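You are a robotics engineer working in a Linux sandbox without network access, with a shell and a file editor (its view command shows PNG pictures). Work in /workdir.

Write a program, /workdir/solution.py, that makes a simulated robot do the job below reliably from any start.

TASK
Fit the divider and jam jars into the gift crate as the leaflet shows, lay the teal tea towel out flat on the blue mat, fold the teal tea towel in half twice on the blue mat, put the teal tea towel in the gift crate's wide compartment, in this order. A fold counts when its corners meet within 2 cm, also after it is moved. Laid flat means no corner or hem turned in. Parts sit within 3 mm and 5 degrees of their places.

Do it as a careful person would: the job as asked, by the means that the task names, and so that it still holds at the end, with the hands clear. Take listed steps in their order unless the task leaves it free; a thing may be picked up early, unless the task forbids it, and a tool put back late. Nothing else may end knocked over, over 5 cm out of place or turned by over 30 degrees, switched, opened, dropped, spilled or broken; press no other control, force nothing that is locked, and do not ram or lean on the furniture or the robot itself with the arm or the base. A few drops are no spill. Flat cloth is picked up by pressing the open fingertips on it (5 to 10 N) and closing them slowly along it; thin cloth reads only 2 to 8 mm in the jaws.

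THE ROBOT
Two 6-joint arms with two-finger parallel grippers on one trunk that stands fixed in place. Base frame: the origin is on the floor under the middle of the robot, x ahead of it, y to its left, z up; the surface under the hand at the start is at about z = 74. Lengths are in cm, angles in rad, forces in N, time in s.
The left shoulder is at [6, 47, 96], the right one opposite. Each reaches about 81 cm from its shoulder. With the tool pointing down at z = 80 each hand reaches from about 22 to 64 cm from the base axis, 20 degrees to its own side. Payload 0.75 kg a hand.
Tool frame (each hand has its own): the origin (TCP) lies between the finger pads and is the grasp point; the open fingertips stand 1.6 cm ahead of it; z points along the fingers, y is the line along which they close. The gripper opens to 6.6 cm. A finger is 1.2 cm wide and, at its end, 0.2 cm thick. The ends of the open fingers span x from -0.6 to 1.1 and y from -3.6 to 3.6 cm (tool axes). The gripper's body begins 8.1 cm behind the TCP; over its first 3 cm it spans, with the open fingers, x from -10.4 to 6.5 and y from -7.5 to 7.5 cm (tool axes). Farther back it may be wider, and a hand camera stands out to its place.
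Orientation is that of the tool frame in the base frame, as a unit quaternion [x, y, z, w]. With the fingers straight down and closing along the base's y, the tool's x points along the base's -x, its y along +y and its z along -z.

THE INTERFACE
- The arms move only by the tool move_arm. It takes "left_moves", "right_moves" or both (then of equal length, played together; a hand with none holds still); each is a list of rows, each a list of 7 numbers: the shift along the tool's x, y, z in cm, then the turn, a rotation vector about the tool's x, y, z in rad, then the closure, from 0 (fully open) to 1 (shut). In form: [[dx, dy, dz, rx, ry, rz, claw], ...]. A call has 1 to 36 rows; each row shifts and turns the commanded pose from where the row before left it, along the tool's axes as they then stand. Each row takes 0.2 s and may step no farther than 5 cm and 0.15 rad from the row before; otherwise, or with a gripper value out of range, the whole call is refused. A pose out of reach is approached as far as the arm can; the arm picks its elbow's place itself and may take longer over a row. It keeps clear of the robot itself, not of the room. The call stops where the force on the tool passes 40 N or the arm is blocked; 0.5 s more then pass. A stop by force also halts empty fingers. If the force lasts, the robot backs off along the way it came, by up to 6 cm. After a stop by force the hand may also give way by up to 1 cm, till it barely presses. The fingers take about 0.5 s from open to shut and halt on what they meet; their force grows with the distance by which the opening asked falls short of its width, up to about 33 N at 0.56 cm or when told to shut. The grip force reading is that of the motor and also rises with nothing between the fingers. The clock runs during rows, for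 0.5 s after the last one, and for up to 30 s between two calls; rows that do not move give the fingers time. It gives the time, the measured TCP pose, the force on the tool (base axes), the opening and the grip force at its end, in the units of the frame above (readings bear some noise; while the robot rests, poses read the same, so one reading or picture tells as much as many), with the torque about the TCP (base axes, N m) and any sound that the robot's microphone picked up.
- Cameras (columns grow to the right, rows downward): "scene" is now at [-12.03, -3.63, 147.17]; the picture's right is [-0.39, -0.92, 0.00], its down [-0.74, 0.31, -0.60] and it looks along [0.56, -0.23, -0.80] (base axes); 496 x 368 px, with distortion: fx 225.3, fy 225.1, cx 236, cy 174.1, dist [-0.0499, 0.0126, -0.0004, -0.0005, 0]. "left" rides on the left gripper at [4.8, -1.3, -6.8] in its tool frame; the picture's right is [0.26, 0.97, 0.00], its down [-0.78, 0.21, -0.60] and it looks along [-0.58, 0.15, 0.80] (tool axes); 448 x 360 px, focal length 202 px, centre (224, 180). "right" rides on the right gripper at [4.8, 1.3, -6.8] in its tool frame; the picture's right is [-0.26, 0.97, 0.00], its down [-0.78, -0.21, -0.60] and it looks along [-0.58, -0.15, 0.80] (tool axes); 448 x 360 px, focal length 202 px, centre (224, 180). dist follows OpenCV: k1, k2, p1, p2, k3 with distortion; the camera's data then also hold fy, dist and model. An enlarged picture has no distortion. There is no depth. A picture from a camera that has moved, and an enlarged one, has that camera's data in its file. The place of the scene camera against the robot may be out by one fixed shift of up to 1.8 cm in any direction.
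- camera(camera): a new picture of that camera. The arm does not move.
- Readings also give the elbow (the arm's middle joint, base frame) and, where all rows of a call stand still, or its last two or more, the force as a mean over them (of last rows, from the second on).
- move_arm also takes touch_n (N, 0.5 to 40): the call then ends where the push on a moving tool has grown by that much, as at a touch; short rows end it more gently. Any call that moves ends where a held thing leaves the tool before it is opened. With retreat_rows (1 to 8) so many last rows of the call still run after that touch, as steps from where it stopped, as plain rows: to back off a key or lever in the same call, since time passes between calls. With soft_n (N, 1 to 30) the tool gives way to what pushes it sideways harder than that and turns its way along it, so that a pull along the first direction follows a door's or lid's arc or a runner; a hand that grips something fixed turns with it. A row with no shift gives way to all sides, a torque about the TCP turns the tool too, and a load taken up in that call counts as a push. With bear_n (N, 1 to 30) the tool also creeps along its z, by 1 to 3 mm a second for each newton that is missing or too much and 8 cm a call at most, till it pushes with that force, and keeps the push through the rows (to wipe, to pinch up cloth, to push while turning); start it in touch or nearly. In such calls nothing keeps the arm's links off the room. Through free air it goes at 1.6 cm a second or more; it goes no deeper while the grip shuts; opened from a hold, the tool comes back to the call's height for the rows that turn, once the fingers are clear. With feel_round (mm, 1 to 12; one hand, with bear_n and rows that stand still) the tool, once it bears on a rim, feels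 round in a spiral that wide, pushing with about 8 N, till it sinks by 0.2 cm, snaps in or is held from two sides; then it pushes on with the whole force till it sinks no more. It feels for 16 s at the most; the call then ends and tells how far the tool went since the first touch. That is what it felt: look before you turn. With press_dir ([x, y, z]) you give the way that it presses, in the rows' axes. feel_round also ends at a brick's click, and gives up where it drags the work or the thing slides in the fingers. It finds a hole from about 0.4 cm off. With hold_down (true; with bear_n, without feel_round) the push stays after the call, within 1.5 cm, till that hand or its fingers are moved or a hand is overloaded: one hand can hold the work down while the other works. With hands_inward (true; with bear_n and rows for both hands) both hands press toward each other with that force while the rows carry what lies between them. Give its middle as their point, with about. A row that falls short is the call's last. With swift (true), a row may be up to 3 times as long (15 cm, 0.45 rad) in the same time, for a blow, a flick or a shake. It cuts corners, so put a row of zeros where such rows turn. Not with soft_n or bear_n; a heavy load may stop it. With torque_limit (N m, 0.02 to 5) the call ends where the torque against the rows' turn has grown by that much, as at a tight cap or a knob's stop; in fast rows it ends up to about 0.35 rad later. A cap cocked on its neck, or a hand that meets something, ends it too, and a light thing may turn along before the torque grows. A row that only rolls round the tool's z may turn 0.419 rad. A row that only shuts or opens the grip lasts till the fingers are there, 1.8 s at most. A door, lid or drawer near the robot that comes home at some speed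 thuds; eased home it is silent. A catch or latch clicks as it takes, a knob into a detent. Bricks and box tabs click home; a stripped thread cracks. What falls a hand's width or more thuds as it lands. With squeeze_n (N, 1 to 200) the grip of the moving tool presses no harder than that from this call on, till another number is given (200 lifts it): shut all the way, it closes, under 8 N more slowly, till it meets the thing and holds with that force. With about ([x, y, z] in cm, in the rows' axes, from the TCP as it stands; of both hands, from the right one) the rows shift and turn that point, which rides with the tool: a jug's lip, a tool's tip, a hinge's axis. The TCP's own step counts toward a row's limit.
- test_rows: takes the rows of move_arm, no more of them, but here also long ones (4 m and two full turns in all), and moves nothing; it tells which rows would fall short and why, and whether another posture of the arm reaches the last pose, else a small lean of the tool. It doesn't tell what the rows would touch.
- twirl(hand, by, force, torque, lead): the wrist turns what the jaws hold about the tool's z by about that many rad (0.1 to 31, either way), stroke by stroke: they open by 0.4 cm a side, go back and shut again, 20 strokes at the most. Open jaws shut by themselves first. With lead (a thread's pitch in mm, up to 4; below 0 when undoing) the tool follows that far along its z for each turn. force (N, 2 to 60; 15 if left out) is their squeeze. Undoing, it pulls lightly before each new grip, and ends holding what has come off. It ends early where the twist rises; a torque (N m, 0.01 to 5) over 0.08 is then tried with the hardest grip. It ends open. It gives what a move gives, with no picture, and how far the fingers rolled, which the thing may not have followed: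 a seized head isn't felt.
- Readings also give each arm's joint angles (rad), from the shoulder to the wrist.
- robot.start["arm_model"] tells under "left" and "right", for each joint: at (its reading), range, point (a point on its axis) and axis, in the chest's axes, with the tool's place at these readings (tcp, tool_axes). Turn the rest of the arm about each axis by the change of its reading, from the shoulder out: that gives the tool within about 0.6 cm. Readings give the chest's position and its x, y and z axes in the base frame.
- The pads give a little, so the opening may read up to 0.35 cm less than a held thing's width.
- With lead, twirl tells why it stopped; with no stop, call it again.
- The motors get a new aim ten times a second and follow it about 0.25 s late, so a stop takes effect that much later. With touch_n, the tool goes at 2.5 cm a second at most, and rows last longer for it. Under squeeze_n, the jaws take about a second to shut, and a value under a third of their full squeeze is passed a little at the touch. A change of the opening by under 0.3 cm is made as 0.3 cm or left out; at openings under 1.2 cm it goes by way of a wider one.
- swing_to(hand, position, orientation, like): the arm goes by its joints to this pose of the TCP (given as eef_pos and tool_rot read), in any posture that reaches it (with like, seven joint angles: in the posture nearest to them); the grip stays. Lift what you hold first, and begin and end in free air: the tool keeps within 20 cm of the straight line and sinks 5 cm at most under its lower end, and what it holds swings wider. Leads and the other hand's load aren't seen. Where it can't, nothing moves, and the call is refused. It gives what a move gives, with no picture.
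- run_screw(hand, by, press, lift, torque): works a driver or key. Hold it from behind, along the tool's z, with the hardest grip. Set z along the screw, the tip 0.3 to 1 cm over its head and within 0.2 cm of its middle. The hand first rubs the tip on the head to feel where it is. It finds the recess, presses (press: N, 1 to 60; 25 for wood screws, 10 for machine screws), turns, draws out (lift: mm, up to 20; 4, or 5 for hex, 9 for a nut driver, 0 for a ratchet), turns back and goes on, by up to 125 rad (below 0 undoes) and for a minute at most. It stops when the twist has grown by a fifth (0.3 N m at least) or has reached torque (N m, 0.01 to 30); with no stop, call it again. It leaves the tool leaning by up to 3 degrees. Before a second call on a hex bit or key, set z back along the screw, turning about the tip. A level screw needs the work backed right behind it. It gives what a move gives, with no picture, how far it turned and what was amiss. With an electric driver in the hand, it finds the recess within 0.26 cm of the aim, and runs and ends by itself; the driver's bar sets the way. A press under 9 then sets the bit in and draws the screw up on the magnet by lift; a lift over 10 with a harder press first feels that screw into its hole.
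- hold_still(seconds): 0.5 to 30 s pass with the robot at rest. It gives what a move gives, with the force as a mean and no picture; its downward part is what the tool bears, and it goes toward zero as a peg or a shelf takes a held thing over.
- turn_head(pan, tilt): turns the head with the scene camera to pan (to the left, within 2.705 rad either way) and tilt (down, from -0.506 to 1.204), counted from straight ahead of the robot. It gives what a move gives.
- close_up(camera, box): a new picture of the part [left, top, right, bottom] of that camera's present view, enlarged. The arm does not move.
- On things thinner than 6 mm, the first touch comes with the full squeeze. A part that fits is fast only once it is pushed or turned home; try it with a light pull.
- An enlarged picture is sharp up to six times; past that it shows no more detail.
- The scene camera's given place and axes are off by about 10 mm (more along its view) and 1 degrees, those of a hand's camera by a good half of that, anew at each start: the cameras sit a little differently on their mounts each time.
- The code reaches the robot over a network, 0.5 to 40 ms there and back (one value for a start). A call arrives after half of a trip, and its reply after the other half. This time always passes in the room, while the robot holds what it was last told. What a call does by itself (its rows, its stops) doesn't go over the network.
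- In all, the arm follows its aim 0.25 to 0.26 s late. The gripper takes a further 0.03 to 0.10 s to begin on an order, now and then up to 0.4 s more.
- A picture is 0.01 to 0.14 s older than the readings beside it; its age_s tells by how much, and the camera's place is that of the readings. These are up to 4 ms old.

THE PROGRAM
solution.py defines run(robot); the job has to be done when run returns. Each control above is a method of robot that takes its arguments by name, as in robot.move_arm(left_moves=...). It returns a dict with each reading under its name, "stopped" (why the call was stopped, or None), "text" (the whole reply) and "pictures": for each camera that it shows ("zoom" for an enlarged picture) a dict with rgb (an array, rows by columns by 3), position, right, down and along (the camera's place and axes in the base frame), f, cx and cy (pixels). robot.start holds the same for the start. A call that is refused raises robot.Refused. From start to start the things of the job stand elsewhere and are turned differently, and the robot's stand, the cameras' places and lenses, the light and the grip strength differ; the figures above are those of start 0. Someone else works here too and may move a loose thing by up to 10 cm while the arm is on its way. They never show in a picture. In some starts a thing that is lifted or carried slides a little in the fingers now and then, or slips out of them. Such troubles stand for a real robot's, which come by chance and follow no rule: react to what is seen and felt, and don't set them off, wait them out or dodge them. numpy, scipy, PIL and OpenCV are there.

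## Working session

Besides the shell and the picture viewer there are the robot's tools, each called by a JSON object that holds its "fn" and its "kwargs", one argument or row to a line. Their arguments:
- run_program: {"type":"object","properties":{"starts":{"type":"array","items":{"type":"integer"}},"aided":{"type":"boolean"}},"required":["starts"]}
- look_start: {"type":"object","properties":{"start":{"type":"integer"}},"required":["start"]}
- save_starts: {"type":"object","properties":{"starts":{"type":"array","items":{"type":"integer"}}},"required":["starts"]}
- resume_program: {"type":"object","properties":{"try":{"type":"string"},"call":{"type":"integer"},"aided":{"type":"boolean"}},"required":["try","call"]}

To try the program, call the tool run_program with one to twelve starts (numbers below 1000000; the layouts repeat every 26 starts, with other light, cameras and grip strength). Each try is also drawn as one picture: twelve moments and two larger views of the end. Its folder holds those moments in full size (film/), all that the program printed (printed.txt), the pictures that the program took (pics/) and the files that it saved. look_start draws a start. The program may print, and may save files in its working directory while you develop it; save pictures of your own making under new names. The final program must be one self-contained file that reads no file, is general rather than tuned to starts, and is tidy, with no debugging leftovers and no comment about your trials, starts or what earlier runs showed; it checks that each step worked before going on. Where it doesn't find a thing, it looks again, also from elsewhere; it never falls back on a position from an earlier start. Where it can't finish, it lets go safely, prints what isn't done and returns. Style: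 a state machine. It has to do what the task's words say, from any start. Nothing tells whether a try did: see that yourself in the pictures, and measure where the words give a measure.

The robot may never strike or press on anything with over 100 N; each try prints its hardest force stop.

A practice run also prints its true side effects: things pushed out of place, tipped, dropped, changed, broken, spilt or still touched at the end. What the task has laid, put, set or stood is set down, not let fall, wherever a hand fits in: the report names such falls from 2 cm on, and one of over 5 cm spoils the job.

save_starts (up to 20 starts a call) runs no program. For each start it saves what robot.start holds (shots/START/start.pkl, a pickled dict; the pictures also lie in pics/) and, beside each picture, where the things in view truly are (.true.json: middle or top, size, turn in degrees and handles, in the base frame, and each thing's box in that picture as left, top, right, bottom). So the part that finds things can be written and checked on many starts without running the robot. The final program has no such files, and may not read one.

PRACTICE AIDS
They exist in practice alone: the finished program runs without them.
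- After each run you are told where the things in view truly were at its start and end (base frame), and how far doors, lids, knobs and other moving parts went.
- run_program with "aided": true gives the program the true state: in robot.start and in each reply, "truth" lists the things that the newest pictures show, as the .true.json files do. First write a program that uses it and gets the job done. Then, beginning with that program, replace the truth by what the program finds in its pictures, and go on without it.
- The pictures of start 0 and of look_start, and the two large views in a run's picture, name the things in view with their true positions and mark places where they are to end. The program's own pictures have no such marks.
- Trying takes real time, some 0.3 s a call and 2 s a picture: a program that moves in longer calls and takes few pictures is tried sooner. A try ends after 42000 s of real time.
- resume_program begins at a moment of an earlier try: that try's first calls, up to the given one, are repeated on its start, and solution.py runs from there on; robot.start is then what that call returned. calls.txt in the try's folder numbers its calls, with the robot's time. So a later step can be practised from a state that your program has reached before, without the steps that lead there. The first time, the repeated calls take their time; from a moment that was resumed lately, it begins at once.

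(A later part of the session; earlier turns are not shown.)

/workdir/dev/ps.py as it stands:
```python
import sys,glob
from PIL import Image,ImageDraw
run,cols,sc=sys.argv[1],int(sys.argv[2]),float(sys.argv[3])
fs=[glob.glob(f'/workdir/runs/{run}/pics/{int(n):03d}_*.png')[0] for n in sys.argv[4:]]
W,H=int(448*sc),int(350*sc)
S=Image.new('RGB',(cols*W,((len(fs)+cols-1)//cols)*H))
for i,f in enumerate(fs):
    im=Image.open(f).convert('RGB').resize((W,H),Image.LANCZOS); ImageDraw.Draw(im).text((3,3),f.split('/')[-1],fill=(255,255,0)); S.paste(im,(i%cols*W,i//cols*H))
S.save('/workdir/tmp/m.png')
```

```bash
cd /workdir && cat src/70_folder.py; sed -n 140,230p src/90_main.py
```

```text
# ---------------------------------------------------------------- handling the towel

EMPTY, FOUR_LAYERS = 0.07, 0.395
EASY_REACH, FAR_REACH = 54.5, 63.0
LANDING = ((-1.5, 4.5), (0.5, 2.6), (0.4, 1.6), (0, 0.5))
STROKE_ROLL = 0.02
INSET, OVERHANG, WIPE_LAG = 6.0, 2.4, 1.0
RIGHTWARD = np.array([0.0, -1.0])
SCOOP = ((1.3, 0.2, 0.25, 6), (3, 2, 0.6, 6), (3.2, 0.4, 0.7, 5.5), (3, 0.3, 0.8, 4.5))


def lean_of(pose):
    return float(np.arccos(np.clip(-pose.R[2, 2], -1, 1)))


def holds_cloth(arm):
    return arm.claw > 0.99 and arm.width > EMPTY


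def lowest_edge(pose):
    """Where along the tool's x the fingertips bear on the mat."""
    return float(np.interp(pose.R[2, 0], [-0.06, 0.06], [1.1, -0.6]))


def routes_of(stops):
    """Turns a series of {arm: pose} into {arm: poses}."""
    stops = list(stops)
    return {arm: [stop[arm] for stop in stops] for arm in stops[0]}


class CornerGrip:
    """A way to pinch a corner. The outer fingertip starts at `start` from its tip and sweeps along `inward`, which
    is a mix of the corner's two edges."""

    def __init__(self, arm, corner, mix, side):
        self.arm, self.tip, self.inward = arm, corner.p, unit(mix @ corner.sides)
        self.start, self.bite = (1.7 - 0.7 * np.array(mix)) @ corner.sides, 4.0 if all(mix) else 4.5
        self.yaw = heading(self.inward) + side * np.pi / 2
        self.cost = None

    def spot(self, tip, spin):
        return tip + rot_z(spin)[:2, :2] @ (self.start + self.bite * self.inward)


class Folder(Packer):
    """Spreads and folds the towel. Heights are those of the fingertips over the mat."""

    def __init__(self, robot):
        super().__init__(robot)
        self.cloth = self.fetched = None

    # -- looking

    def survey_towel(self):
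        self.park()
        centre, half = np.array([47.0, -5.0]), np.array([30.0, 60.0])
        self.cloth = self.search(lambda view: find_cloth(view, self.mat, centre, half), centre, half)
        if self.cloth is None:
            raise Retry("the towel is not in view")
        self.sight_cloth(*self.cloth.surroundings())
        return self.cloth

    def sight_cloth(self, centre, half):
        cloth = find_cloth(self.survey(centre, half), self.mat, centre, half)
        if cloth is None:
            raise Retry("the towel is not where it was")
        self.cloth = cloth

    def teal_on_mat(self, points):
        """Which points of a raster on the mat show teal."""
        low, high = points.min(axis=(0, 1)), points.max(axis=(0, 1))
        return teal_at(self.survey((low + high) / 2, np.maximum((high - low) / 2, 12)), at(points, CLOTH_Z))

    def table_edge(self, x):
        """The y at which the table ends to the left of the mat: there the picture falls off to the darker floor."""
        centre, half = (x, self.mat[1] + MAT_HALF[1] + 20), (8, 14)
        view, points = self.survey(centre, half), plan_points(centre, half, 0.1)
        red = np.median(view.sample(view.rgb[..., 0], view.project(at(points, TABLE_Z))), axis=0)
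        return points[0, ndimage.gaussian_filter1d(red, 2, order=1).argmin(), 1]

    def check_unmoved(self):
        outside = ndimage.distance_transform_edt(~self.cloth.mask & ~self.cloth.teal) * Cloth.PITCH > 0.8
        strayed = np.sum(opened(self.teal_on_mat(self.cloth.points), 2) & outside) * Cloth.PITCH ** 2
        dbg('  strayed %.1f' % strayed)  # DBG
        if strayed > 8:
            raise Retry("the towel is not where it was")

    # -- poses

    def tool(self, arm, xy, height, yaw, lean=(0.0, 0.0), level=False):
        """The pose that has the fingertips at this place, pitched about the closing line if something is in its way."""
        for pitch in sorted(np.linspace(-0.25, 0.25, 11), key=abs):
            pose = arm.reach(at(xy, CLOTH_Z + height), yaw, lean + pitch * along(yaw), level, 0.08 if height < 1 else 0.03)
            if pose and self.is_clear(pose):
                return pose.raised(-lowest_edge(pose) * pose.R[2, 0])
        raise Retry("the towel is out of reach")

    def blade(self, arm, xy, height, inward, roll, width):
        """The pose, rolled back from `inward`, that has the lower fingertip at this place."""
        tip = at(xy, CLOTH_Z + height) + at(inward * np.cos(roll), np.sin(roll)) * width / 2
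        yaw = heading(across(inward) * np.sign(across(inward)[0]))
        for lean in np.arange(0, 0.5, 0.02):
            R = turn(np.cross(at(inward, 0), UP) * roll) @ pointing_down(yaw, lean * along(yaw))
            pose = Pose(tip - FINGERTIP * R[:, 2], R)
            if arm.margin(pose) > 0.04 and arm.inverse(pose)[2] > 0.9 and self.is_clear(pose):
                return pose.raised(-lowest_edge(pose) * R[2, 0])
        raise Retry("the towel is out of reach")

    def held_corner(self, grip, tip, height, spin):
        """The tool's pose with the pinched corner's tip over `tip`, turned by `spin` from how it lay."""
        return self.tool(grip.arm, grip.spot(tip, spin), height, grip.yaw + spin, level=height < 3)

    def room_to_crate(self, points):
        return np.max(np.abs(self.crate.inv()(at(points, TABLE_Z))[:, :2]) - CRATE_HALF, axis=1).min()

    def corner_grips(self, arm, corner, stops, mixes):
        """The grips that can pinch the corner and take it through the stops (tip, height, spin), the best first."""
        stops, options = [(corner.p, 0, 0), *stops], []
        for (rank, mix), side in itertools.product(enumerate(mixes), (-1, 1)):
            grip = CornerGrip(arm, corner, mix, side)
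            try:
                first = self.held_corner(grip, *stops[0])
                grip.start = grip.start - 0.6 * lowest_edge(first) * first.R[:2, 0]
                poses = [self.held_corner(grip, *stop) for stop in stops]
            except Retry:
                continue
            rolls = np.array([arm.inverse(pose)[5] for pose in poses])
            fingers = corner.p + grip.start + np.outer(np.arange(-1.5, grip.bite + 2), grip.inward)
            if (lean_of(poses[0]) < 0.6 and np.all(np.abs(np.diff(rolls + [spin for *_, spin in stops])) < np.pi)
                    and self.room_to_crate(fingers) > 1.5):
                grip.cost = 0.4 * rank + lean_of(poses[0]) + 0.5 * lean_of(poses[-1]) + 0.01 * np.abs(rolls).max()
                options.append(grip)
        return sorted(options, key=lambda grip: grip.cost)

    # -- gripping

    def stroke(self, stops, openings, force, leave=1.5 * UP):
        """Presses the fingertips on the cloth and takes them through the stops ({arm: pose}) and their openings."""
        first, rows, wait = stops[0], {}, 7
        self.move({arm: [pose.raised(9), pose.raised(3)] for arm, pose in first.items()}, opening=openings[0])
        if not any(map(holds_cloth, self.arms)):
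            self.check_unmoved()
        self.move({arm: [pose.raised(0.9)] for arm, pose in first.items()}, step=1.0)
        for arm, poses in routes_of([first] * wait + stops).items():
            lead = first[arm].R.T @ arm.command.R
            rows[arm] = arm.rows([Pose(arm.command.p + pose.p - first[arm].p, pose.R @ lead) for pose in poses],
                                 map(claw_for, [openings[0]] * wait + list(openings)))
        self.send(rows, bear_n=force, press_dir=np.mean([arm.command.R.T @ -UP for arm in rows], axis=0).tolist())
        for arm, pose in stops[-1].items():
            dbg('pinch', arm.side, arm.width, arm.pose.p - pose.p, 'lean %.2f' % lean_of(first[arm]))  # DBG
            self.jump(arm, pose.shifted(leave))
            dbg_hand(self, arm)  # DBG

    def wipe(self, pulls, count=14):
        """Slides the cloth over the mat under the fingertips; `pulls` is {arm: (spot, shift)}."""

        def route(arm, spot, shift):
            path = np.linspace(spot, spot + shift, count)
            return first_that_works(lambda yaw: [self.tool(arm, xy, 0, yaw, level=True) for xy in path],
                                    heading(spot - arm.shoulder[:2]) + np.array([0, 2.7, -2.7]))

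        routes = [route(arm, *pull) for arm, pull in pulls.items()]
        self.stroke([dict(zip(pulls, poses)) for poses in zip(*routes)], [1.5] * count, 3)

    def close_on(self, poses_at, opening, force):
        """Shuts the fingers slowly along the cloth; poses_at gives {arm: pose} for an opening."""
        openings = opening * np.r_[np.linspace(1, 0, 15), 0, 0]
        self.stroke([poses_at(width) for width in openings], openings, force)

    def pinch(self, grip):
        """The inner fingertip stays put, a hair higher than the outer one, which sweeps the corner toward it."""
        meeting = self.held_corner(grip, grip.tip, 0, 0)

        def poses_at(width):
            roll = 0.05 / max(width, 1.5)
            R = turn(np.cross(at(grip.inward, 0), UP) * roll) @ meeting.R
            return {grip.arm: Pose(meeting(FINGERTIP * UP) + at(-grip.inward, roll) * width / 2 - FINGERTIP * R[:, 2], R)}

        self.close_on(poses_at, grip.bite, 5)
        return grip.arm.width > EMPTY

    def pinch_corner(self, grip):
        """A pinch that misses may shift the corner, so it is looked for again before a wider one."""
        for grip.bite in grip.bite + np.array([0, 1.5, 0.7]):
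            if self.pinch(grip):
                break
            self.park(grip.arm)
            self.sight_cloth(*self.cloth.surroundings())
            grip.tip = self.cloth.corner_near(grip.tip).p
        self.check_cloth(grip.arm)

    def pin(self, arm, spot, away):
        """Holds the cloth down with the shut fingers, the hand leaning back toward `away` and its own shoulder."""
        leans = [-0.8 * unit(away + share * unit(arm.shoulder[:2] - spot)) for share in (0, 0.5, 1, 2, 10)]
        axes = [pointing_down(heading(across(lean) * np.sign(across(lean)[0])), lean) for lean in leans]
        for spot in spot + np.outer(np.arange(0, 7), away):
            pose = max((Pose(at(spot, CLOTH_Z) - FINGERTIP * R[:, 2], R) for R in axes), key=lambda p: min(arm.margin(p), 0.3))
            if arm.margin(pose) > 0.02:
                break
        else:
            raise Retry("the towel is out of reach")
        self.go(arm, pose.shifted(at(8 * away, 9)), pose.raised(3), opening=0)
        self.go(arm, pose.raised(1.2), step=0.6)
        self.press(arm, 3, np.zeros((8, 3)), [0] * 8, hold_down=True)
        dbg('pinch pin', arm.tip - at(spot, TABLE_Z), 'margin %.2f' % arm.margin(pose))  # DBG

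    def unpin(self, arm, away):
        self.go(arm, arm.pose.raised(3), arm.pose.shifted(at(15 * away, 12)), step=1.5, free=False)
        self.jump(arm, arm.pose)
        self.park(arm)

    def glide(self, arm, pose, *keys):
        """Takes the hand evenly through pose(*key) for these keys, whose last number is the fingers' opening."""
        keys = [*np.concatenate([np.linspace(a, b, 7)[1:] for a, b in zip(keys, keys[1:])]), keys[-1]]
        self.send({arm: arm.rows(arm.commands([pose(*key) for key in keys]), [claw_for(key[-1]) for key in keys])})

    def take_hems(self, arm, helper, near, far, inward, thinnest):
        """Scoops the lower finger under all layers of the folded towel's end, next to the crease at the corner `far`,
        where they stand highest, slides it toward the free corners and shuts. The helper pins the towel meanwhile.
        If what the fingers hold is too thin for four layers, they draw out again."""
        nearward, aside = unit(near - far), dist(near, far) - INSET

        def pose(aside, depth, height, roll, width):
            return self.blade(arm, far + depth * inward + aside * nearward, height, inward, roll, width)

        scoop, ready, shut = [(1.5, *key) for key in SCOOP], (aside, 3.7, 0.3, 0.8, 4.5), (aside, 3.7, 0.6, 0.8, 0)
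        self.stroke([{arm: pose(1.5, depth, 0, 0.25, 6)} for depth in np.linspace(-1.2, 1, 9)], [6] * 9, 2, at(0.3 * inward, 0.2))
        self.glide(arm, pose, *scoop)
        dbg_hand(self, arm, 'scooped')  # DBG
        self.pin(helper, far + 8.5 * inward + 2.5 * nearward, inward)
        self.glide(arm, pose, *np.linspace(scoop[-1], (aside, *SCOOP[-1]), 3), ready)
        self.glide(arm, pose, ready, shut)
        dbg('pinch', arm.width, arm.tip); dbg_hand(self, arm, 'shut'); dbg_towel(self, 'held', False)  # DBG
        if arm.width < thinnest:
            self.glide(arm, pose, shut, ready, (aside, -2, 0.3, 0.8, 4.5), (aside, -3, 6, 0.6, 4.5))
        self.unpin(helper, inward)
        self.check_cloth(arm)

    def check_cloth(self, *arms):
        if not all(map(holds_cloth, arms)):
            raise Retry("the towel is not in the fingers")

    def draw(self, routes, step):
        """Moves the hands that hold the towel."""
        self.move(routes, step=step)
        self.check_cloth(*routes)

    def lift_end(self, arm, poses, corner, outward):
        """Lifts the gripped end of the folded towel; if a layer of its free corner stays on the mat, it is laid back."""
        start = arm.pose
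        self.draw({arm: poses}, 1.5)
        patch = corner + plan_points((1.8, 2.5), (1, 1.5), 0.2) @ [-outward, along(0)]
        share = self.teal_on_mat(patch).mean()
        dbg('  behind %.2f' % share); dbg_towel(self, 'lifted', False); dbg_hand(self, arm)  # DBG
        if share > 0.08:
            self.draw({arm: [*poses[-2::-1], start]}, 1.0)
            self.slip_off([arm], outward, 5.5)
            raise Retry("the fingers missed a layer of the towel")

    def settle(self):
        """Lets the hanging cloth stop swinging."""
        self.note(self.robot.hold_still(seconds=1.5))
        dbg_towel(self, 'hang')  # DBG

    def slip_off(self, arms, way, length=4.0):
        """Opens the fingers with the lower one staying put, and draws that one out from under the cloth."""
        shares, rows = np.linspace(0, 1, 6)[1:], {}
        for arm in arms:
            lift = arm.command.R[:, 1] * np.sign(arm.command.R[:, 1] @ at(-way, 1))
            rows[arm] = arm.rows([arm.command.shifted(1.25 * lift * t) for t in shares], map(claw_for, 2.5 * shares))
        self.send(rows)
        path = [at(out * way, up) for out, up in ((length - 1.5, 0.8), (length, 3), (length, 8))]
        self.move({arm: [arm.within_reach(arm.pose.shifted(shift)) for shift in path] for arm in arms}, step=1.0)

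    def smooth_out(self, *grips):
        """Opens the fingers on the mat so that the outer ones stroke the pinched pleats flat and draw the hem taut."""
        shares = np.r_[np.zeros(6), np.linspace(0, 1, 13)[1:], 1]
        middle, rows = np.mean([grip.arm.tip for grip in grips], axis=0), {}
        for grip in grips:
            arm, opening = grip.arm, min(FULL_OPENING, grip.bite + 1.5)
            outward = -along(heading(grip.inward) + arm.yaw - grip.yaw)
            stroke = at(outward * (opening / 2 + 0.5) + 0.02 * (arm.tip - middle)[:2], 0)
            tilted = Pose(arm.command.p, turn(np.cross(UP, at(outward, 0)) * STROKE_ROLL) @ arm.command.R)
            rows[arm] = arm.rows([tilted.shifted(stroke * t) for t in shares], map(claw_for, opening * shares))
        self.send(rows, bear_n=4)
< truncated lines 288-338 >
...ip, _, _ in plan))

    def has_room(self, plan):
        """Whether the grippers' bodies stay well apart while they pinch their corners."""
        first, second = (self.held_corner(grip, grip.tip, 0, 0)(np.r_[HAND_BODY, HAND_BODY - 6 * UP]) for grip, _, _ in plan)
        dbg('  test gap %.1f' % np.linalg.norm(first[:, None] - second, axis=-1).min())  # DBG
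        return np.linalg.norm(first[:, None] - second, axis=-1).min() > 4.5

    def lay_out(self, plan):
        for grip, _, _ in plan:
            self.pinch_corner(grip)
        self.draw({grip.arm: [self.held_corner(grip, *stop) for stop in lift] for grip, lift, _ in plan}, 2.5)
        self.settle()
        self.draw({grip.arm: [self.held_corner(grip, *stop) for stop in lay] for grip, _, lay in plan}, 1.5)
        dbg_towel(self, 'laid'); [dbg_hand(self, grip.arm) for grip, _, _ in plan]  # DBG
        self.smooth_out(*(grip for grip, _, _ in plan))

    def free_place(self):
        """Where the towel's middle is to lie, its long side along y: on the mat and clear of the crate."""
        corners = QUADRANTS * CRATE_HALF
        rim = self.crate(at(np.linspace(corners, np.roll(corners, 1, axis=0), 30).reshape(-1, 2), 0))
        x = min(45.0, self.mat[0] + 3)
        edge = rim[np.abs(rim[:, 0] - x) < TOWEL[1] / 2 + 2, 1].max(initial=-np.inf)
        tightest = edge + 0.8 + TOWEL[0] / 2
        return np.array([x, max(np.clip(max(-2, tightest + 1.2), self.mat[1] - 2.5, self.mat[1] + 2.5), tightest)])

    def corner_pairs(self):
        """Pairs of corners that seem to share a long edge, the likeliest first; the cloth lies to the left of it."""
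        corners, pairs = self.cloth.corners(), []
        for first, second in itertools.permutations(corners, 2):
            run = {c: (c.index - first.index) % len(self.cloth.outline) * Cloth.STEP for c in corners}
            skipped = max([c.score for c in corners if 0 < run[c] < run[second]], default=0)
            score = (first.score + second.score + 0.1 * (first.hems[1] == second.hems[0]) - max(skipped - 0.4, 0)
                     - 0.03 * max(0, 30 - run[second], run[second] - 49) - 0.012 * max(0, 42 - run[second]))
            if not 30 < run[second] < min(35, 1.12 * dist(first.p, second.p)):
                pairs.append((score + 0.4 * (self.fetched is not None and dist(first.p, self.fetched) < 3), first, second))
        return sorted(pairs, key=lambda pair: -pair[0])

    def spread_further(self):
        """Lays the towel out by two corners, or first brings one of them within reach or away from the other."""
        pairs, self.fetched = self.corner_pairs()[:4], None
        for _, first, second in pairs:
            way = 1 if along(heading(second.p - first.p) - 0.9)[0] > 0 else -1
            shoulder, x = self.right.shoulder[:2], np.clip(first.p[0] + 1, 31, 37)
            if way > 0 and first.p[0] < 50 and dist(first.p, shoulder) > EASY_REACH + 3:
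                y = shoulder[1] + np.sqrt(EASY_REACH ** 2 - (x - shoulder[0]) ** 2)
                return self.slide_corner(self.left, first, np.array([x, y]))
            plans = self.lay_plans(first, second, self.free_place(), way)
            for plan in filter(self.has_room, plans):
                return self.lay_out(plan)
            if plans and dist(first.p, second.p) < 28:
                return self.slide_corner(plans[0][0][0].arm, first, np.array([max(30, first.p[0] - 4), first.p[1] - 6 * way]))
            if not plans and way > 0 and dist(second.p, self.left.shoulder[:2]) > FAR_REACH:
                return self.draw_nearer(self.left, second)
        raise Retry("no two corners of the towel are within reach")

    def lying(self):
        """The cloth's middle, the way along it to the right, and its size."""
        pose, size = self.cloth.rectangle()
        return pose.p[:2], along(pose.yaw) * -np.sign(np.sin(pose.yaw)), size

    def pull_taut(self):
        """Wipes the corners of the worse long edge apart and outward, which unrolls its hem and flattens humps."""
        middle, way = self.cloth.rectangle(TOWEL)[0].p[:2], self.lying()[1]
        axes = np.array([way, across(way)])

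        def flaw(side):
            edge = middle + np.linspace((-1, side), (1, side), 40) * TOWEL / 2 @ axes
            return np.linalg.norm(edge[:, None] - self.cloth.outline, axis=-1).min(axis=1).max()

        side, pulls = max((-1, 1), key=flaw), {}
        for arm, end, corner in zip(self.arms, (-1, 1), self.cloth.quad(way)[:, (side + 1) // 2]):
            outward = axes * [[end], [side]]
            lack = np.maximum(TOWEL / 2 - outward @ (corner - middle), 0)
            pulls[arm] = corner - (2.2, 1.2) @ outward, (lack + (1.1, 0.5)) @ outward
        self.wipe(pulls)

    def unroll_corner(self):
        """Wipes the cloth inward from a corner that is tucked under, so that it rolls out."""
        crease, inward, width = self.cloth.dog_ears()[0]
        self.wipe({self.left if inward[1] < 0 else self.right: (crease + (3 + width / 2) * inward, 0.85 * width * inward)}, 20)

    # -- folding

    def fold_lengthwise(self):
        """Lifts the towel by the middles of its short edges, so that it hangs doubled, and lays it down hems first."""
        left, right = self.cloth.quad(self.lying()[1]).mean(axis=1)
        middle, way = (left + right) / 2, unit(right - left)

        def plan(option):
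            flip, y = option

            def hands(middle, height, way=(0.0, -1.0), trail=0.0, stretch=0.15):
                half = np.multiply(way, dist(left, right) / 2 - 1.6 + stretch)
                return {arm: self.tool(arm, middle + side * half, height, heading(way) + yaw, -trail * across(way), True)
                        for arm, side, yaw in zip(self.arms, (-1, 1), (0, flip))}

            return hands(middle, 0, way, stretch=0), [hands(middle, 7, way), hands(middle, 17.5, way), hands((24, y), 17.5)], [
                hands((x, y), height, trail=trail) for x, height, trail in (
                    (24, 15.5, 0), (32.5, 12.5, 0.05), (38.75, 6.5, 0.3), (43, 2.5, 0.5), (45, 0.8, 0.5))]

        gather, lift, lay = first_that_works(plan, list(itertools.product((np.pi, 0), self.free_place()[1] + np.arange(6))))
        self.close_on(lambda _: gather, 5, 6)
        self.check_cloth(*self.arms)
        self.draw(routes_of(lift), 2.5)
        self.settle()
        self.draw(routes_of(lay), 1.5)
        dbg_towel(self, 'down')  # DBG
        self.slip_off(self.arms, along(0))

    def overhang(self, edge):
        """Slides the strip to the left till its end juts over the table's edge; the hand ends beyond that."""
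        middle, way, size = self.lying()
        arm, end = self.left, self.cloth.quad(way)[0].mean(axis=0)
        shift = np.array([0, edge + OVERHANG + WIPE_LAG - end[1]])
        self.wipe({arm: (end + (OVERHANG + 2.5) * way, shift)}, 27)
        self.go(arm, arm.pose.raised(6), self.blade(arm, (end[0], edge + 8), 5, RIGHTWARD, 1.2, 4), opening=4)
        self.sight_cloth(middle + shift, size[::-1] / 2 + 6)
        dbg_towel(self, 'over', False); dbg_cloth(self); dbg('  edge', round(edge, 2), self.mat, self.cloth.quad(self.lying()[1]).ravel())  # DBG

    def take_overhang(self, x, edge, jut):
        """Takes the jutting end by its faces. The lower finger rises under the drooping hem and goes outward with it;
        if the hem curls up in the grip, it tries again from farther out."""
        arm, under = self.left, (0.7, -3, 4.5)

        def pose(out, height, width):
            return self.blade(arm, (x, edge + out), height, RIGHTWARD, 1.2, width)

        for out in max(0.9, jut - 1.35) + np.array([0, 0.3, 0.6]):
            self.go(arm, pose(7, 2, 4.5), pose(5, *under[1:]), pose(*under), step=1.0, opening=4.5)
            self.glide(arm, pose, under, (out, -0.4, 3), (out, -0.1, 0))
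            dbg('pinch', arm.width, arm.tip, 'jut %.1f' % jut); dbg_hand(self, arm, 'shut'); dbg_towel(self, 'held', False)  # DBG
            if EMPTY < arm.width < 0.6:
                return
            self.glide(arm, pose, (out, -0.1, 0), (out, -2, 4.5), (6, -2, 4.5))
        raise Retry("the towel's end is not in the fingers")

    def fold_crosswise(self):
        """Rolls the strip's left end over onto its right one, which may creep meanwhile and so is sighted again."""
        arm, height, (middle, _, size) = self.left, 5.0, self.lying()
        edge = self.table_edge(middle[0])
        self.overhang(edge)
        way = self.lying()[1]
        corner, hem = self.cloth.quad(way)[1, 0], np.outer(np.arange(1, 5, 0.5), across(way))
        corner = corner + self.cloth.reach_along(corner + hem, way) * way
        near, corner[0] = self.cloth.near_side(edge - 2), self.cloth.near_side(corner[1] + 4)
        self.take_overhang(near + INSET, edge, corner[1] + size[0] - edge)
        start = arm.tip[:2]
        inset, bite = start[0] - near, size[0] - (corner - start) @ way
        end = corner + (inset + 0.1) * across(way) - (bite + 0.9) * way
        dbg('  near %.2f' % near, corner)  # DBG
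        self.draw({arm: [self.blade(arm, start, 1, way, 0.8, 0), self.tool(arm, start + way, 2, heading(across(way)))]}, 1.5)
        dbg_hand(self, arm); dbg_towel(self, 'dragged', False); dbg('  inset %.1f lip %.1f' % (inset, bite), way)  # DBG

        def roll_to(stops, step):
            self.draw({arm: [self.tool(arm, xy, z, heading(across(way)), -trail * way) for xy, z, trail in stops]}, step)

        roll_to([(start + 1.5 * way, 0.7 * height, 0.2), (start + 5 * way, height, 0.5), (start + 15 * way, height, 0.5),
                 (end - 10 * way, height, 0.4), (end - 4 * way, height, 0.3)], 1.5)
        self.sight_cloth(corner + inset * across(way), (14, 14))
        end = end + self.cloth.reach_along(corner + hem, way) * way
        dbg_towel(self, 'rolled', False); dbg_cloth(self); dbg('  crept', end, arm.tip)  # DBG
        roll_to([(end - 1.8 * way, height, 0.3), (end, 1.2, 0.3)], 1.0)
        dbg_towel(self, 'down'); dbg_hand(self, arm)  # DBG
        self.slip_off([arm], way)

    # -- stowing

    def too_far_left(self):
        """By how much the folded towel juts over the mat's left edge or lies beyond the right hand's reach."""
        y = self.cloth.outline[:, 1]
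        return max(y.max() - self.mat[1] - MAT_HALF[1], y.min() + 2)

    def slide_right(self):
        way = self.lying()[1]
        spot = self.cloth.quad(way)[1].mean(axis=0) - 4.5 * way
        self.wipe({self.left: (spot, (self.too_far_left() + 1.5 + WIPE_LAG) * RIGHTWARD)}, 20)

    def stow_plan(self, offset):
        """Tool poses that lay the hanging towel along the wide compartment, and the way they lead. The towel's middle
        hangs `offset` cm toward the tool's yaw from the fingers."""
        arm, plans = self.right, []
        for side, facing in itertools.product((-1, 1), repeat=2):
            way = side * self.crate.R[:2, 1]
            try:
                poses = [self.tool(arm, self.crate([WIDE_X - facing * offset, side * y, 0]), CRATE_FLOOR + height,
                                   heading(facing * self.crate.R[:2, 0]), -trail * way) for y, height, trail in (
                    (-14, 30, 0), (-14, 23, 0), (-11, 19, 0), (-9, 17, 0), (-2, 9.5, 0.1), (5, 3, 0.2), (7, 1.2, 0.2))]
            except Retry:
                continue
            plans.append((abs(arm.inverse(poses[0])[5]) + 2 * (side == facing), poses, way))
        if not plans:
            raise Retry("the wide compartment is out of reach")
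        return min(plans, key=lambda plan: plan[0])[1:]

    def stow(self, thinnest):
        arm, way = self.right, self.lying()[1]
        near, far = self.cloth.quad(way)[1]
        (hang, *lay), onward = self.stow_plan(dist(near, far) / 2 - INSET - 0.7)
        self.take_hems(arm, self.left, near, far, -way, thinnest)
        lift = [self.tool(arm, arm.tip[:2] - back * way, height, heading(across(way)))
                for back, height in ((0.5, 3.5), (4, 5.5), (6, 12), (10, 22), (10, 30))]
        self.lift_end(arm, lift[:2], near, way)
        self.draw({arm: [*lift[2:], hang]}, 1.5)
        self.settle()
        self.draw({arm: lay}, 1.2)
        dbg_towel(self, 'down'); dbg_hand(self, arm)  # DBG
        self.slip_off([arm], onward)

    def shows_stowed_towel(self, view):
        """Whether the towel lies smooth in the wide compartment, with nothing of it over the rim."""
        pitch = 0.2
        points = plan_points((WIDE_X, 0), WIDE_HALF + 6, pitch)
        outside = np.any(np.abs(points - (WIDE_X, 0)) > WIDE_HALF + 0.6, axis=-1)
        on_floor, on_rim = (teal_at(view, self.crate(at(points, z))) for z in (CRATE_FLOOR + 0.5, CRATE_RIM))
        dbg('stowed? %.0f %.1f %.3f' % (on_floor.sum() * 0.04, opened(on_rim & outside, 1).sum() * 0.04, rumpled_share(on_floor, pitch)))  # DBG
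        return (on_floor.sum() * pitch ** 2 > 110 and opened(on_rim & outside, 1).sum() * pitch ** 2 < 4
                and rumpled_share(on_floor, pitch) < 0.07)
    def first_fold(self):
        self.fold_lengthwise()
        return "check_towel"

    def second_fold(self):
        self.fold_crosswise()
        return "check_towel"

    def slide_back(self):
        self.slide_right()
        return "check_towel"

    def put_away(self):
        self.survey_crate()
        self.stow(thinnest=FOUR_LAYERS - 0.02 * self.visits["put_away"])
        return "check_packed"

    def check_packed(self):
        self.park()
        self.survey_crate()
        stowed = self.search(self.shows_stowed_towel, self.crate.p[:2], (20, 20), (TABLE_Z, TABLE_Z + LID_TOP))
        dbg_crate(self)  # DBG
        return self.due(1 if self.loose_jars() else 6 if stowed else 5, None)

    def let_go_safely(self):
        if self.held:
            self.follow_crate()
            self.put_back()
        elif self.done >= 2:
            self.put_cloth_down()

    def insist(self, action):
        for _ in range(3):
            try:
                return action()
            except (Retry, self.robot.Refused) as trouble:
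                print(trouble)

    def work(self):
        state, troubles = "set_up", 0
        state = getattr(self, 'first_state', state)  # DBG
        while state and self.may_enter(state) and troubles < 5:
            dbg_state(self, state)  # DBG
            if state == getattr(self, 'until', 0): return  # DBG
            self.visits[state] += 1
            try:
                state, troubles = getattr(self, state)(), 0
            except (Retry, self.robot.Refused) as trouble:
                print(f"{state}: {trouble}")
                dbg('RETRY', state, trouble)  # DBG
                if getattr(self, 'once', 0): return  # DBG
                self.insist(self.let_go_safely)
                state, troubles = STATES[state][1], troubles + 1
        self.insist(lambda: self.park(opening=FULL_OPENING))
        print("Not done: " + ", ".join(STEPS[self.done:]) if self.done < len(STEPS) else "Done.")


def run(robot):
    Job(robot).work()
```

```bash
cd /workdir && python3 dev/ps.py 282_start142 3 1 298 304 309 325 336 337
```

```text
(no output)
```

View /workdir/tmp/m.png

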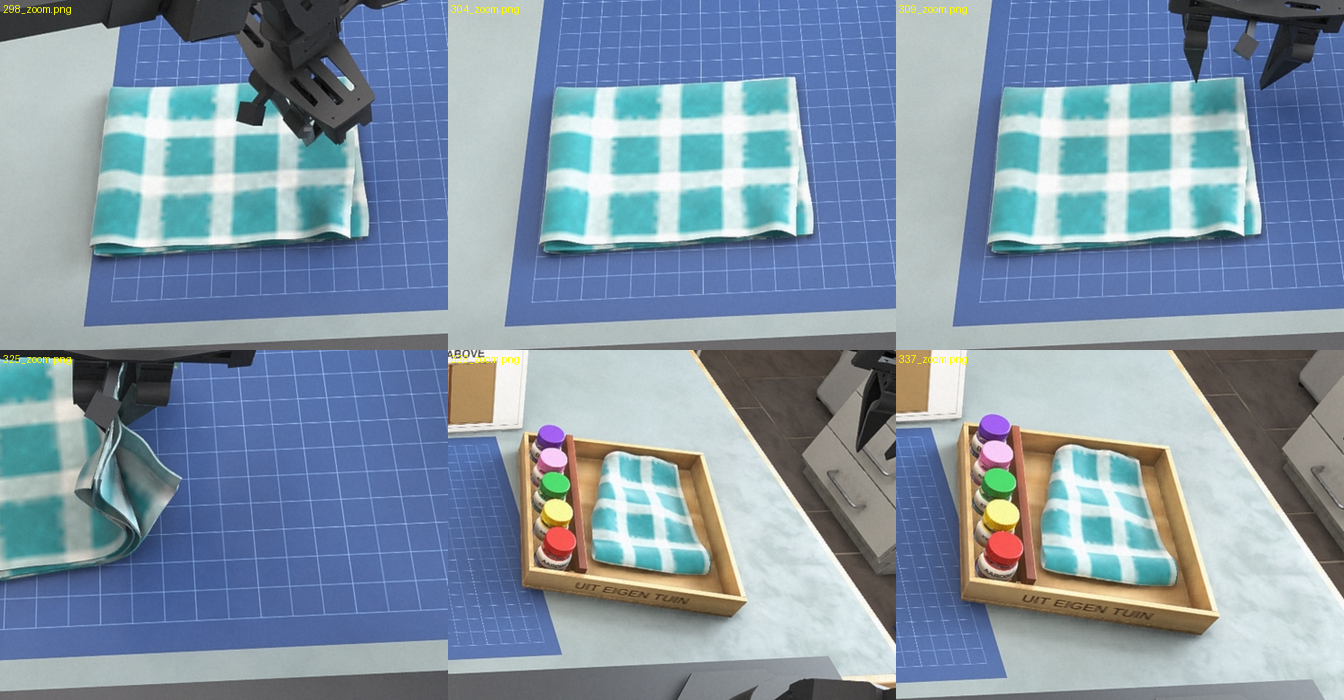

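View /workdir/runs/282_start142/film.png

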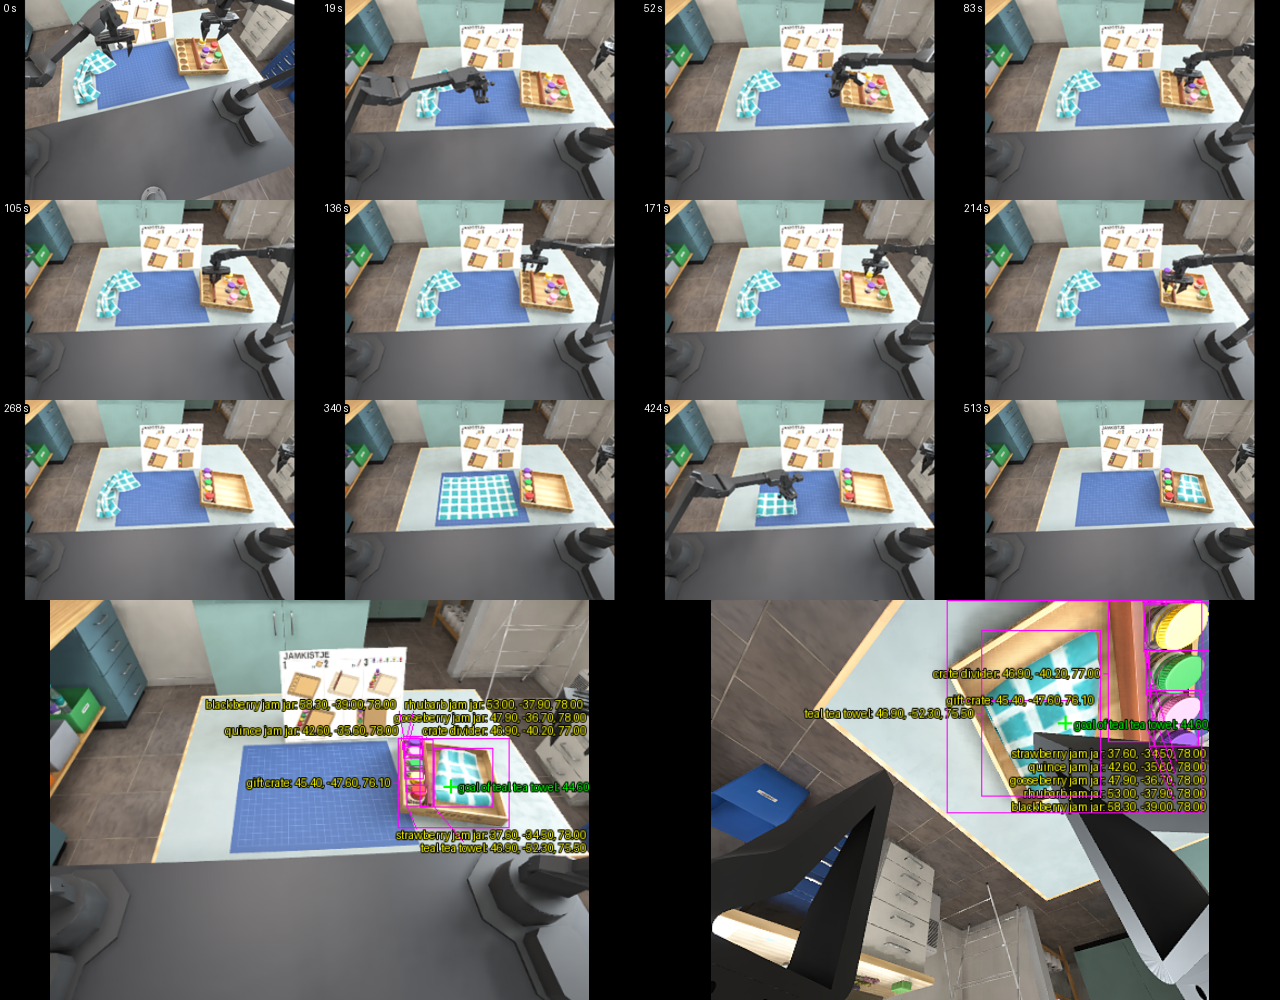

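```bash
cd /workdir && cat dev/res.py; cat dev/mk.sh; sed -n 1,72p dev/tw.py; cat dev/logwrap.py | head -70
```

```text
def run(robot):
    A=open('/workdir/tmp/run').readline().split()[2:]
    g,g.first_state=last(robot,Job); g.visits=dict.fromkeys(STATES,0)
    g.smoothings=0; d={'untuck':2,'smooth':2,'spread':2,'first_fold':3,'second_fold':4,'put_away':5,'slide_back':5}
    if g.first_state in d: g.done,g.first_state=d[g.first_state],'check_towel'
    elif not hasattr(g,'done'): g.done=0
    g.once='once' in A; g.halt='halt' in A; [exec(a,globals(),dict(g=g)) for a in A if '=' in a]; g.work()
#!/bin/bash
# mk.sh eN [extra files]
cd /workdir; e=$1; shift; cat src/[0-9]*.py dev/logwrap.py "$@" dev/$e.py > solution.py
def truth_towel(g):
    t=g.robot.thing('towel'); return t and np.array(t['own_corners'])
def dbg_towel(g,tag,pic=True):
    if not g.robot.start.get('truth'): return
    if pic: g.survey(*(((45,0),(25,35)) if g.right.tip[1]>-30 or g.right.width>1 else (g.crate.p[:2],(20,20))),(TABLE_Z,TABLE_Z+25*(tag in('hang',))))
    t=g.robot.thing('towel')
    if t: dbg('T',g.robot.n,tag,'w',g.left.width,g.right.width,'top',t['top_z'],'open',t['lies_open'],*(['box',t['corners']] if t['lies_open']<.33 else []),t['own_corners'],'gaps',gaps(t['own_corners']))
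def gaps(c):
    return [g for g in (round(dist(c[i],c[j]),1) for i,j in((0,1),(2,3),(0,3),(1,2),(0,2),(1,3))) if g<15]
def dbg_cloth(g):
    C=g.cloth; P,size=C.rectangle()
    dbg('  rect',P.p[:2],round(P.yaw,2),size,'flaw %.2f'%C.flaw(P,size),keep=(C.top.astype(np.uint8),C.points[0,0],C.outline,truth_towel(g)))
def see2(g,tag):
    g.survey_towel(); dbg_towel(g,tag,False); snap(g,'see%d'%g.robot.n); dbg_cloth(g)
def boot(robot,cls):
    r=_Log(robot); g=cls(r); g.park(opening=6.6); g.aim_head(-0.05)
    for a in g.arms: g.calibrate(a); g.park(a)
    g.recentre(); g.survey_crate(); return g
def see(g,tag):
    C=g.survey_towel(); dbg_towel(g,tag,False); snap(g,'see%d'%g.robot.n); oc=truth_towel(g)
    P,size=C.rectangle(); Q,_=C.rectangle(TOWEL)
    dbg('  rect',P.p[:2],round(P.yaw,2),size,'flaw %.2f %.2f'%(C.flaw(P,size),C.flaw(Q,TOWEL)),keep=(C.top.astype(np.uint8),C.points[0,0],C.outline,oc)); dbg('  view',keep=(_last[0],g.mat,C.points[[0,-1],[0,-1]],oc))
    name=lambda c:'' if oc is None else '%d/%.1f'%(np.argmin(np.linalg.norm(oc[:,:2]-c.p,axis=1)),np.linalg.norm(oc[:,:2]-c.p,axis=1).min())
    pairs=g.corner_pairs()
    dbg('  pairs',[('%.2f'%s,name(a),name(b)) for s,a,b in pairs[:3]])
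    return pairs
def dbg_hand(g,arm,tag=''):
    if not g.robot.start.get('truth'): return
    v=g.survey(arm.tip[:2],(8,8),(TABLE_Z,arm.tip[2]+2)).rgb.astype(np.uint8)
    h=g.robot.close_up(camera=arm.side,box=[104,50,344,242])['pictures']['zoom']['rgb']
    dbg('  hand',tag,keep=(cv2.resize(v,(330,245)),cv2.resize(h,(305,245))))
def _plain(o):
    if isinstance(o,np.ndarray) or o is None or isinstance(o,(str,int,float,bool,np.generic)): return o
    if isinstance(o,(list,tuple)): return type(o)(map(_plain,o))
    if isinstance(o,dict): return {k:_plain(v) for k,v in o.items() if k!='pictures'}
    return ('@obj',type(o).__name__,{k:('@arm',v.side) if k=='arm' else _plain(v) for k,v in o.__dict__.items() if k not in('robot','arms')})
def _live(o,g=None):
    if isinstance(o,tuple) and o and isinstance(o[0],str) and o[0]=='@arm': return getattr(g,o[1])
    if isinstance(o,tuple) and o and isinstance(o[0],str) and o[0]=='@obj':
        c=globals()[o[1]]; x=c.__new__(c); x.__dict__.update({k:_live(v,g) for k,v in o[2].items()}); return x
    if isinstance(o,(list,tuple)): return type(o)(_live(v,g) for v in o)
    if isinstance(o,dict): return {k:_live(v,g) for k,v in o.items()}
    return o
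def snap(g,tag,*extra):
    c,g.cloth=g.cloth,None; _pk.dump((_plain(g),_plain(extra)),open(f'snap_{tag}.pkl','wb')); g.cloth=c; dbg('SNAP',tag,'call',g.robot.n)
def restore(robot,run,tag,cls):
    s,extra=_pk.load(open(f'/workdir/runs/{run}/snap_{tag}.pkl','rb')); g=_live(s); g.__class__=cls; g.robot=_Log(robot); g.arms=(g.left,g.right)
    [a.__dict__.setdefault('adrift',False) for a in g.arms]; g.robot.start=dict(g.robot.start,truth=g.robot.start.get('truth') or [1]); return (g,*_live(extra,g))
def variant():
    p='/workdir/tmp/variant'; n=int(open(p).read()); open(p,'w').write(str(n+1)); dbg('VARIANT',n); return n

_last=[None]; _sv=Rig.survey
def _survey(s,*a,**k):
    v=_sv(s,*a,**k); _last[0]=v; return v
Rig.survey=_survey

def dbg_crate(g):
    v=g.survey(g.crate.p[:2],(18,18),(TABLE_Z,TABLE_Z+7)); dbg_towel(g,'stowed',False)
    R=g.right; c=g.crate([WIDE_X,0,0]); g.go(R,R.reach(at(c[:2]-[8,0],TABLE_Z+22),0,(-.3,0)),opening=6.6); h=g.look(R)
    dbg('  hand','crate',keep=(cv2.resize(v.rgb.astype(np.uint8),(330,245)),cv2.resize(h.rgb.astype(np.uint8),(305,245)))); dbg('  crateviews',keep=(v,h,g.crate))
    t=g.robot.thing('towel')
    if t: dbg('T local',g.crate.inv()(np.array(t['own_corners']+t['corners'])).round(1).tolist())
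def last(robot,cls):
    q=open('/workdir/tmp/run').read().split('\n'); run,tag=q[0].split()[:2]
    if len(q)>1 and q[1].strip(): open('/workdir/tmp/run','w').write('\n'.join(q[1:]))
    dbg('FROM',run,tag); return restore(robot,run,tag,cls)
def dbg_state(g,state):
    dbg('STATE',state,g.robot.n); snap(g,'%d'%g.robot.n,state)
_st=Folder.survey_towel
def _survey_towel(g,*a,**k):
    C=_st(g,*a,**k); dbg_towel(g,'see',False); dbg_cloth(g); dbg('  edges',*[np.round(e,1) for e in C.edges()]); dbg('  view',keep=(_last[0],g.mat,C.points[[0,-1],[0,-1]],truth_towel(g))); return C
Folder.survey_towel=_survey_towel


import pickle as _pk, time as _tm
np.set_printoptions(precision=2, suppress=True, linewidth=170)
class _Log:
    def __init__(s, robot):
        s.r = robot; s.start = robot.start; s.Refused = robot.Refused; s.f = open('log.pkl', 'wb'); s.n = 0
        s.truth = robot.start.get('truth')
        _pk.dump(('start', {}, s.strip(robot.start), 0), s.f)
    def strip(s, r):
        r = dict(r); r['pictures'] = {c: {k: v for k, v in p.items() if k != 'rgb'} for c, p in r.get('pictures', {}).items()}; return r
    def __getattr__(s, name):
        def f(**k):
            t = _tm.time(); s.n += 1; r = getattr(s.r, name)(**k); s.truth = r.get('truth')
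            _pk.dump((name, k, s.strip(r), _tm.time() - t), s.f); s.f.flush(); return r
        return f
    def thing(s, name):
        return min((t for t in s.truth or [] if name in t['name']), key=lambda t: len(t['name']), default=None)

def pack(v): return dict(rgb=v.rgb.astype(np.uint8),f=v.f,cx=v.centre[0],cy=v.centre[1],position=v.pose.p,right=v.pose.R[:,0],down=v.pose.R[:,1],along=v.pose.R[:,2],clear=v.clear>0)
_dbg=open('dbg.txt','w'); _keep=open('keep.pkl','wb')
def dbg(*a,keep=None):
    print(*a,file=_dbg,flush=True)
    if keep: _pk.dump((' '.join(map(str,a)),[pack(k) if isinstance(k,View) else (k.p,k.R) if isinstance(k,Pose) else k for k in keep]),_keep); _keep.flush()
```

```bash
cd /workdir && cat src/30_rig.py | sed -n 1,175p; for r in runs/269_start9[0-2]; do echo $r; awk '/STATE put_away/{f=1} f' $r/dbg.txt | grep -A1 "hang\|down" | cut -c1-230; done
```

```text
# ---------------------------------------------------------------- the robot with its cameras

FINGER = np.array([[-0.7, 0.0, 1.7], [1.0, 0.0, 1.7], [-0.7, 0.4, 1.7], [1.6, 0.0, -3], [1.6, 4.0, -3],
                   [-1.5, 0.0, -5.5], [-1.5, 1.0, -8], [-1.5, 6, -8], [1.6, 0.0, -5.5], [1.6, 5, -5.5]])
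HAND_BODY = np.array([[x, side * y, z] for side in (-1, -0.5, 0, 0.5, 1) for x, y, z in (
    (-10.4, 4, -8.1), (-7, 4, -8.1), (-3, 7.5, -8.1), (3, 7.5, -8.1), (6.5, 2.5, -8.1), (5.5, 2.5, -6.0))])
TRUNK_FRONT, TRUNK_TOP = 18.3, 83.5
LEAFLET_FRONT = 65.0


class Rig(Body):
    """The robot in a frame that is tied to the mat; the head stays still once the mat is found."""

    def __init__(self, robot):
        super().__init__(robot)
        self.mat = self.scene = None

    def park(self, *arms, opening=None):
        def route(arm):
            side = np.sign(arm.shoulder[1])
            return [arm.reach(at(arm.tip, max(arm.tip[2], TABLE_Z + 14)), arm.yaw) or arm.pose,
                    arm.reach(np.array([30.0, 58.0 * side, TABLE_Z + 30]), 0.45 * side)]

        first_that_works(lambda step: self.move({arm: route(arm) for arm in arms or self.arms}, step, opening), (3.5, 2.0, 1.5))
        for arm in arms or self.arms:
            if arm.adrift:
                self.jump(arm, arm.goal)

    def look(self, arm):
        view = View(self.robot.camera(camera=arm.side)["pictures"][arm.side], arm.mount and arm.pose @ arm.mount)
        for side in (-1, 1):
            view.hide(arm.pose((FINGER + [0, arm.width / 2, 0]) * [1, side, 1]))
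        return view

    def survey(self, centre, half, z=(TABLE_Z, TABLE_Z)):
        """An enlarged scene picture of the box over centre ± half."""
        corners = np.array([at(np.add(centre, np.multiply(half, s)), h)
                            for s in ((-1, -1), (-1, 1), (1, 1), (1, -1)) for h in z])
        pixels = self.scene.project(corners)
        middle, size = (pixels.max(axis=0) + pixels.min(axis=0)) / 2, np.array(self.scene.rgb.shape[1::-1])
        half_box = size * min(0.5, (np.ptp(pixels, axis=0) / size).max() / 2)
        middle = np.clip(middle, half_box, size - half_box)
        box = [int(v) for v in (*middle - half_box, *middle + half_box)]
        view = View(self.robot.close_up(camera="scene", box=box)["pictures"]["zoom"], self.scene.pose)
        view.hide(np.array([[x, y, TRUNK_TOP] for x in (0, TRUNK_FRONT) for y in (-65, 65)]))
        return view

    def look_over(self, arm, xy):
        """A picture of the table around this place from high in the hand, which is then parked again."""
        way, far = unit(xy - arm.shoulder[:2]), dist(xy, arm.shoulder[:2])
        out = np.clip(far - 8, 25, 45)
        self.go(arm, arm.reach(at(arm.shoulder[:2] + out * way, TABLE_Z + 25), heading(way),
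                               way * np.interp(far - out, [8, 25], [-0.25, 0])), opening=FULL_OPENING)
        view = self.look(arm)
        self.park(arm)
        return view

    def search(self, find, centre, half, z=(TABLE_Z, TABLE_Z)):
        """What `find` makes of a picture of this box from the head or, if that is nothing, of one from either hand."""
        found = find(self.survey(centre, half, z))
        for arm in (self.right, self.left):
            found = found or find(self.look_over(arm, centre))
        return found

    def aim_head(self, pan):
        """Turns the head to the table, finds the mat and calibrates the scene camera on it."""
        self.note(self.robot.turn_head(pan=pan, tilt=0.9))
        self.scene = View(self.robot.camera(camera="scene")["pictures"]["scene"])
        mat = find_mat(self.scene)
        view = None if mat is None else self.survey(mat, MAT_HALF + 3)
        pose = view and fit_grid(view, mat)
        if pose is None:
            raise Retry("the mat is not in view")
        view.pose = pose
        self.mat = mat + mat_cell([view], mat)
        self.scene.pose = pose

    def calibrate(self, arm):
        """Finds the arm's joint offsets and its camera's mount from views of the mat in several postures."""
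        side = np.sign(arm.shoulder[1])
        spots = [(-20, 4, 28, 0.8, 0.0), (-8, 2, 20, 0.0, 0.0), (-2, 0, 14, 0.7, 0.0), (4, 0, 10, 1.5, 0.15),
                 (-10, -6, 13, 2.6, 0.0), (6, 2, 12, 0.6, -0.2), (-10, -4, 9, -0.3, 0.2), (-6, -4, 14, -1.1, 0.0),
                 (-2, 0, 10, -1.9, -0.15)]
        shots, views = [], []
        for x, y, height, roll, lean in spots:
            xy = self.mat + [x, y - (10 if side < 0 else 0)]
            way = unit(xy - arm.shoulder[:2])
            xy = arm.shoulder[:2] + way * min(dist(xy, arm.shoulder[:2]), 63.0)
            self.go(arm, arm.reach(at(xy, TABLE_Z + height), heading(way) + side * roll, lean * across(way)),
                    opening=FULL_OPENING)
            view = self.look(arm)
            view.pose = fit_grid(view, self.mat)
            if view.pose:
                views.append(view)
                shots.append((arm.q, arm.reading, view.pose))
                misfit = fit_arm(arm, arm.reading.inv() @ view.given, shots)
                self.note(self.reply)
        if len(shots) < 4 or misfit > 1.5:
            raise Retry(f"the {arm.side} hand could not be calibrated")
        arm.base = arm.base + at(-mat_cell(views, self.mat), 0)
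        self.note(self.reply)
        dbg('cal', len(shots), round(misfit, 2))  # DBG

    def recentre(self):
        """Moves the frame from the mat's roughly known place to where the arms' own readings put it."""
        shift = at(np.mean([arm.base for arm in self.arms], axis=0), 0)
        self.mat, self.scene.pose = self.mat - shift[:2], self.scene.pose.shifted(-shift)
        for arm in self.arms:
            arm.base, arm.goal = arm.base - shift, arm.goal.shifted(-shift)
        self.note(self.reply)
runs/269_start90
T 335 hang w 0.0 0.34 top 108.1 open 0.07 box [[33.7, -41.0, 86.8], [26.9, -53.8, 87.2], [29.4, -55.8, 106.3], [37.8, -47.2, 98.7]] [[28.1, -55.4, 107.1], [29.0, -55.7, 107.4], [29.2, -55.6, 107.3], [29.4, -55.8, 106.3]] gaps [1.0
T 337 down w 0.0 0.49 top 79.6 open 0.23 box [[34.9, -41.4, 74.9], [32.1, -57.8, 74.7], [53.5, -60.0, 77.0], [55.9, -46.7, 75.1]] [[48.9, -59.6, 79.0], [52.1, -60.2, 78.5], [52.2, -60.2, 78.5], [53.5, -60.0, 77.0]] gaps [3.3, 2.0,
  hand 
runs/269_start91
T 391 hang w 0.0 0.37 top 108.0 open 0.07 box [[40.2, -40.2, 86.0], [36.6, -56.0, 87.5], [39.0, -56.1, 87.6], [45.6, -43.5, 94.5]] [[36.3, -54.0, 107.4], [37.4, -54.4, 107.5], [38.4, -54.4, 107.8], [39.8, -54.7, 107.3]] gaps [1.2,
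T 393 down w 0.0 0.48 top 79.5 open 0.23 box [[44.1, -41.1, 75.5], [40.6, -57.6, 74.8], [59.3, -61.0, 78.8], [65.7, -46.9, 75.7]] [[56.6, -59.9, 79.0], [58.4, -60.6, 79.1], [58.5, -60.4, 79.3], [59.3, -61.0, 78.8]] gaps [1.9, 1.1,
  hand 
runs/269_start92
T 379 hang w 0.0 0.33 top 109.0 open 0.08 box [[56.0, -39.5, 106.4], [52.0, -46.8, 104.7], [61.0, -55.0, 86.2], [63.6, -45.6, 86.9]] [[57.2, -39.7, 107.9], [56.1, -40.0, 107.4], [56.1, -39.9, 106.8], [56.0, -39.5, 106.4]] gaps [1.
T 381 down w 0.0 0.33 top 80.7 open 0.22 box [[54.3, -39.9, 76.0], [34.7, -44.1, 77.7], [36.1, -57.1, 75.1], [57.7, -56.4, 75.9]] [[38.1, -43.2, 79.9], [36.2, -43.8, 79.5], [35.7, -43.9, 78.6], [34.7, -44.1, 77.7]] gaps [2.0, 1.4,
  hand 
```

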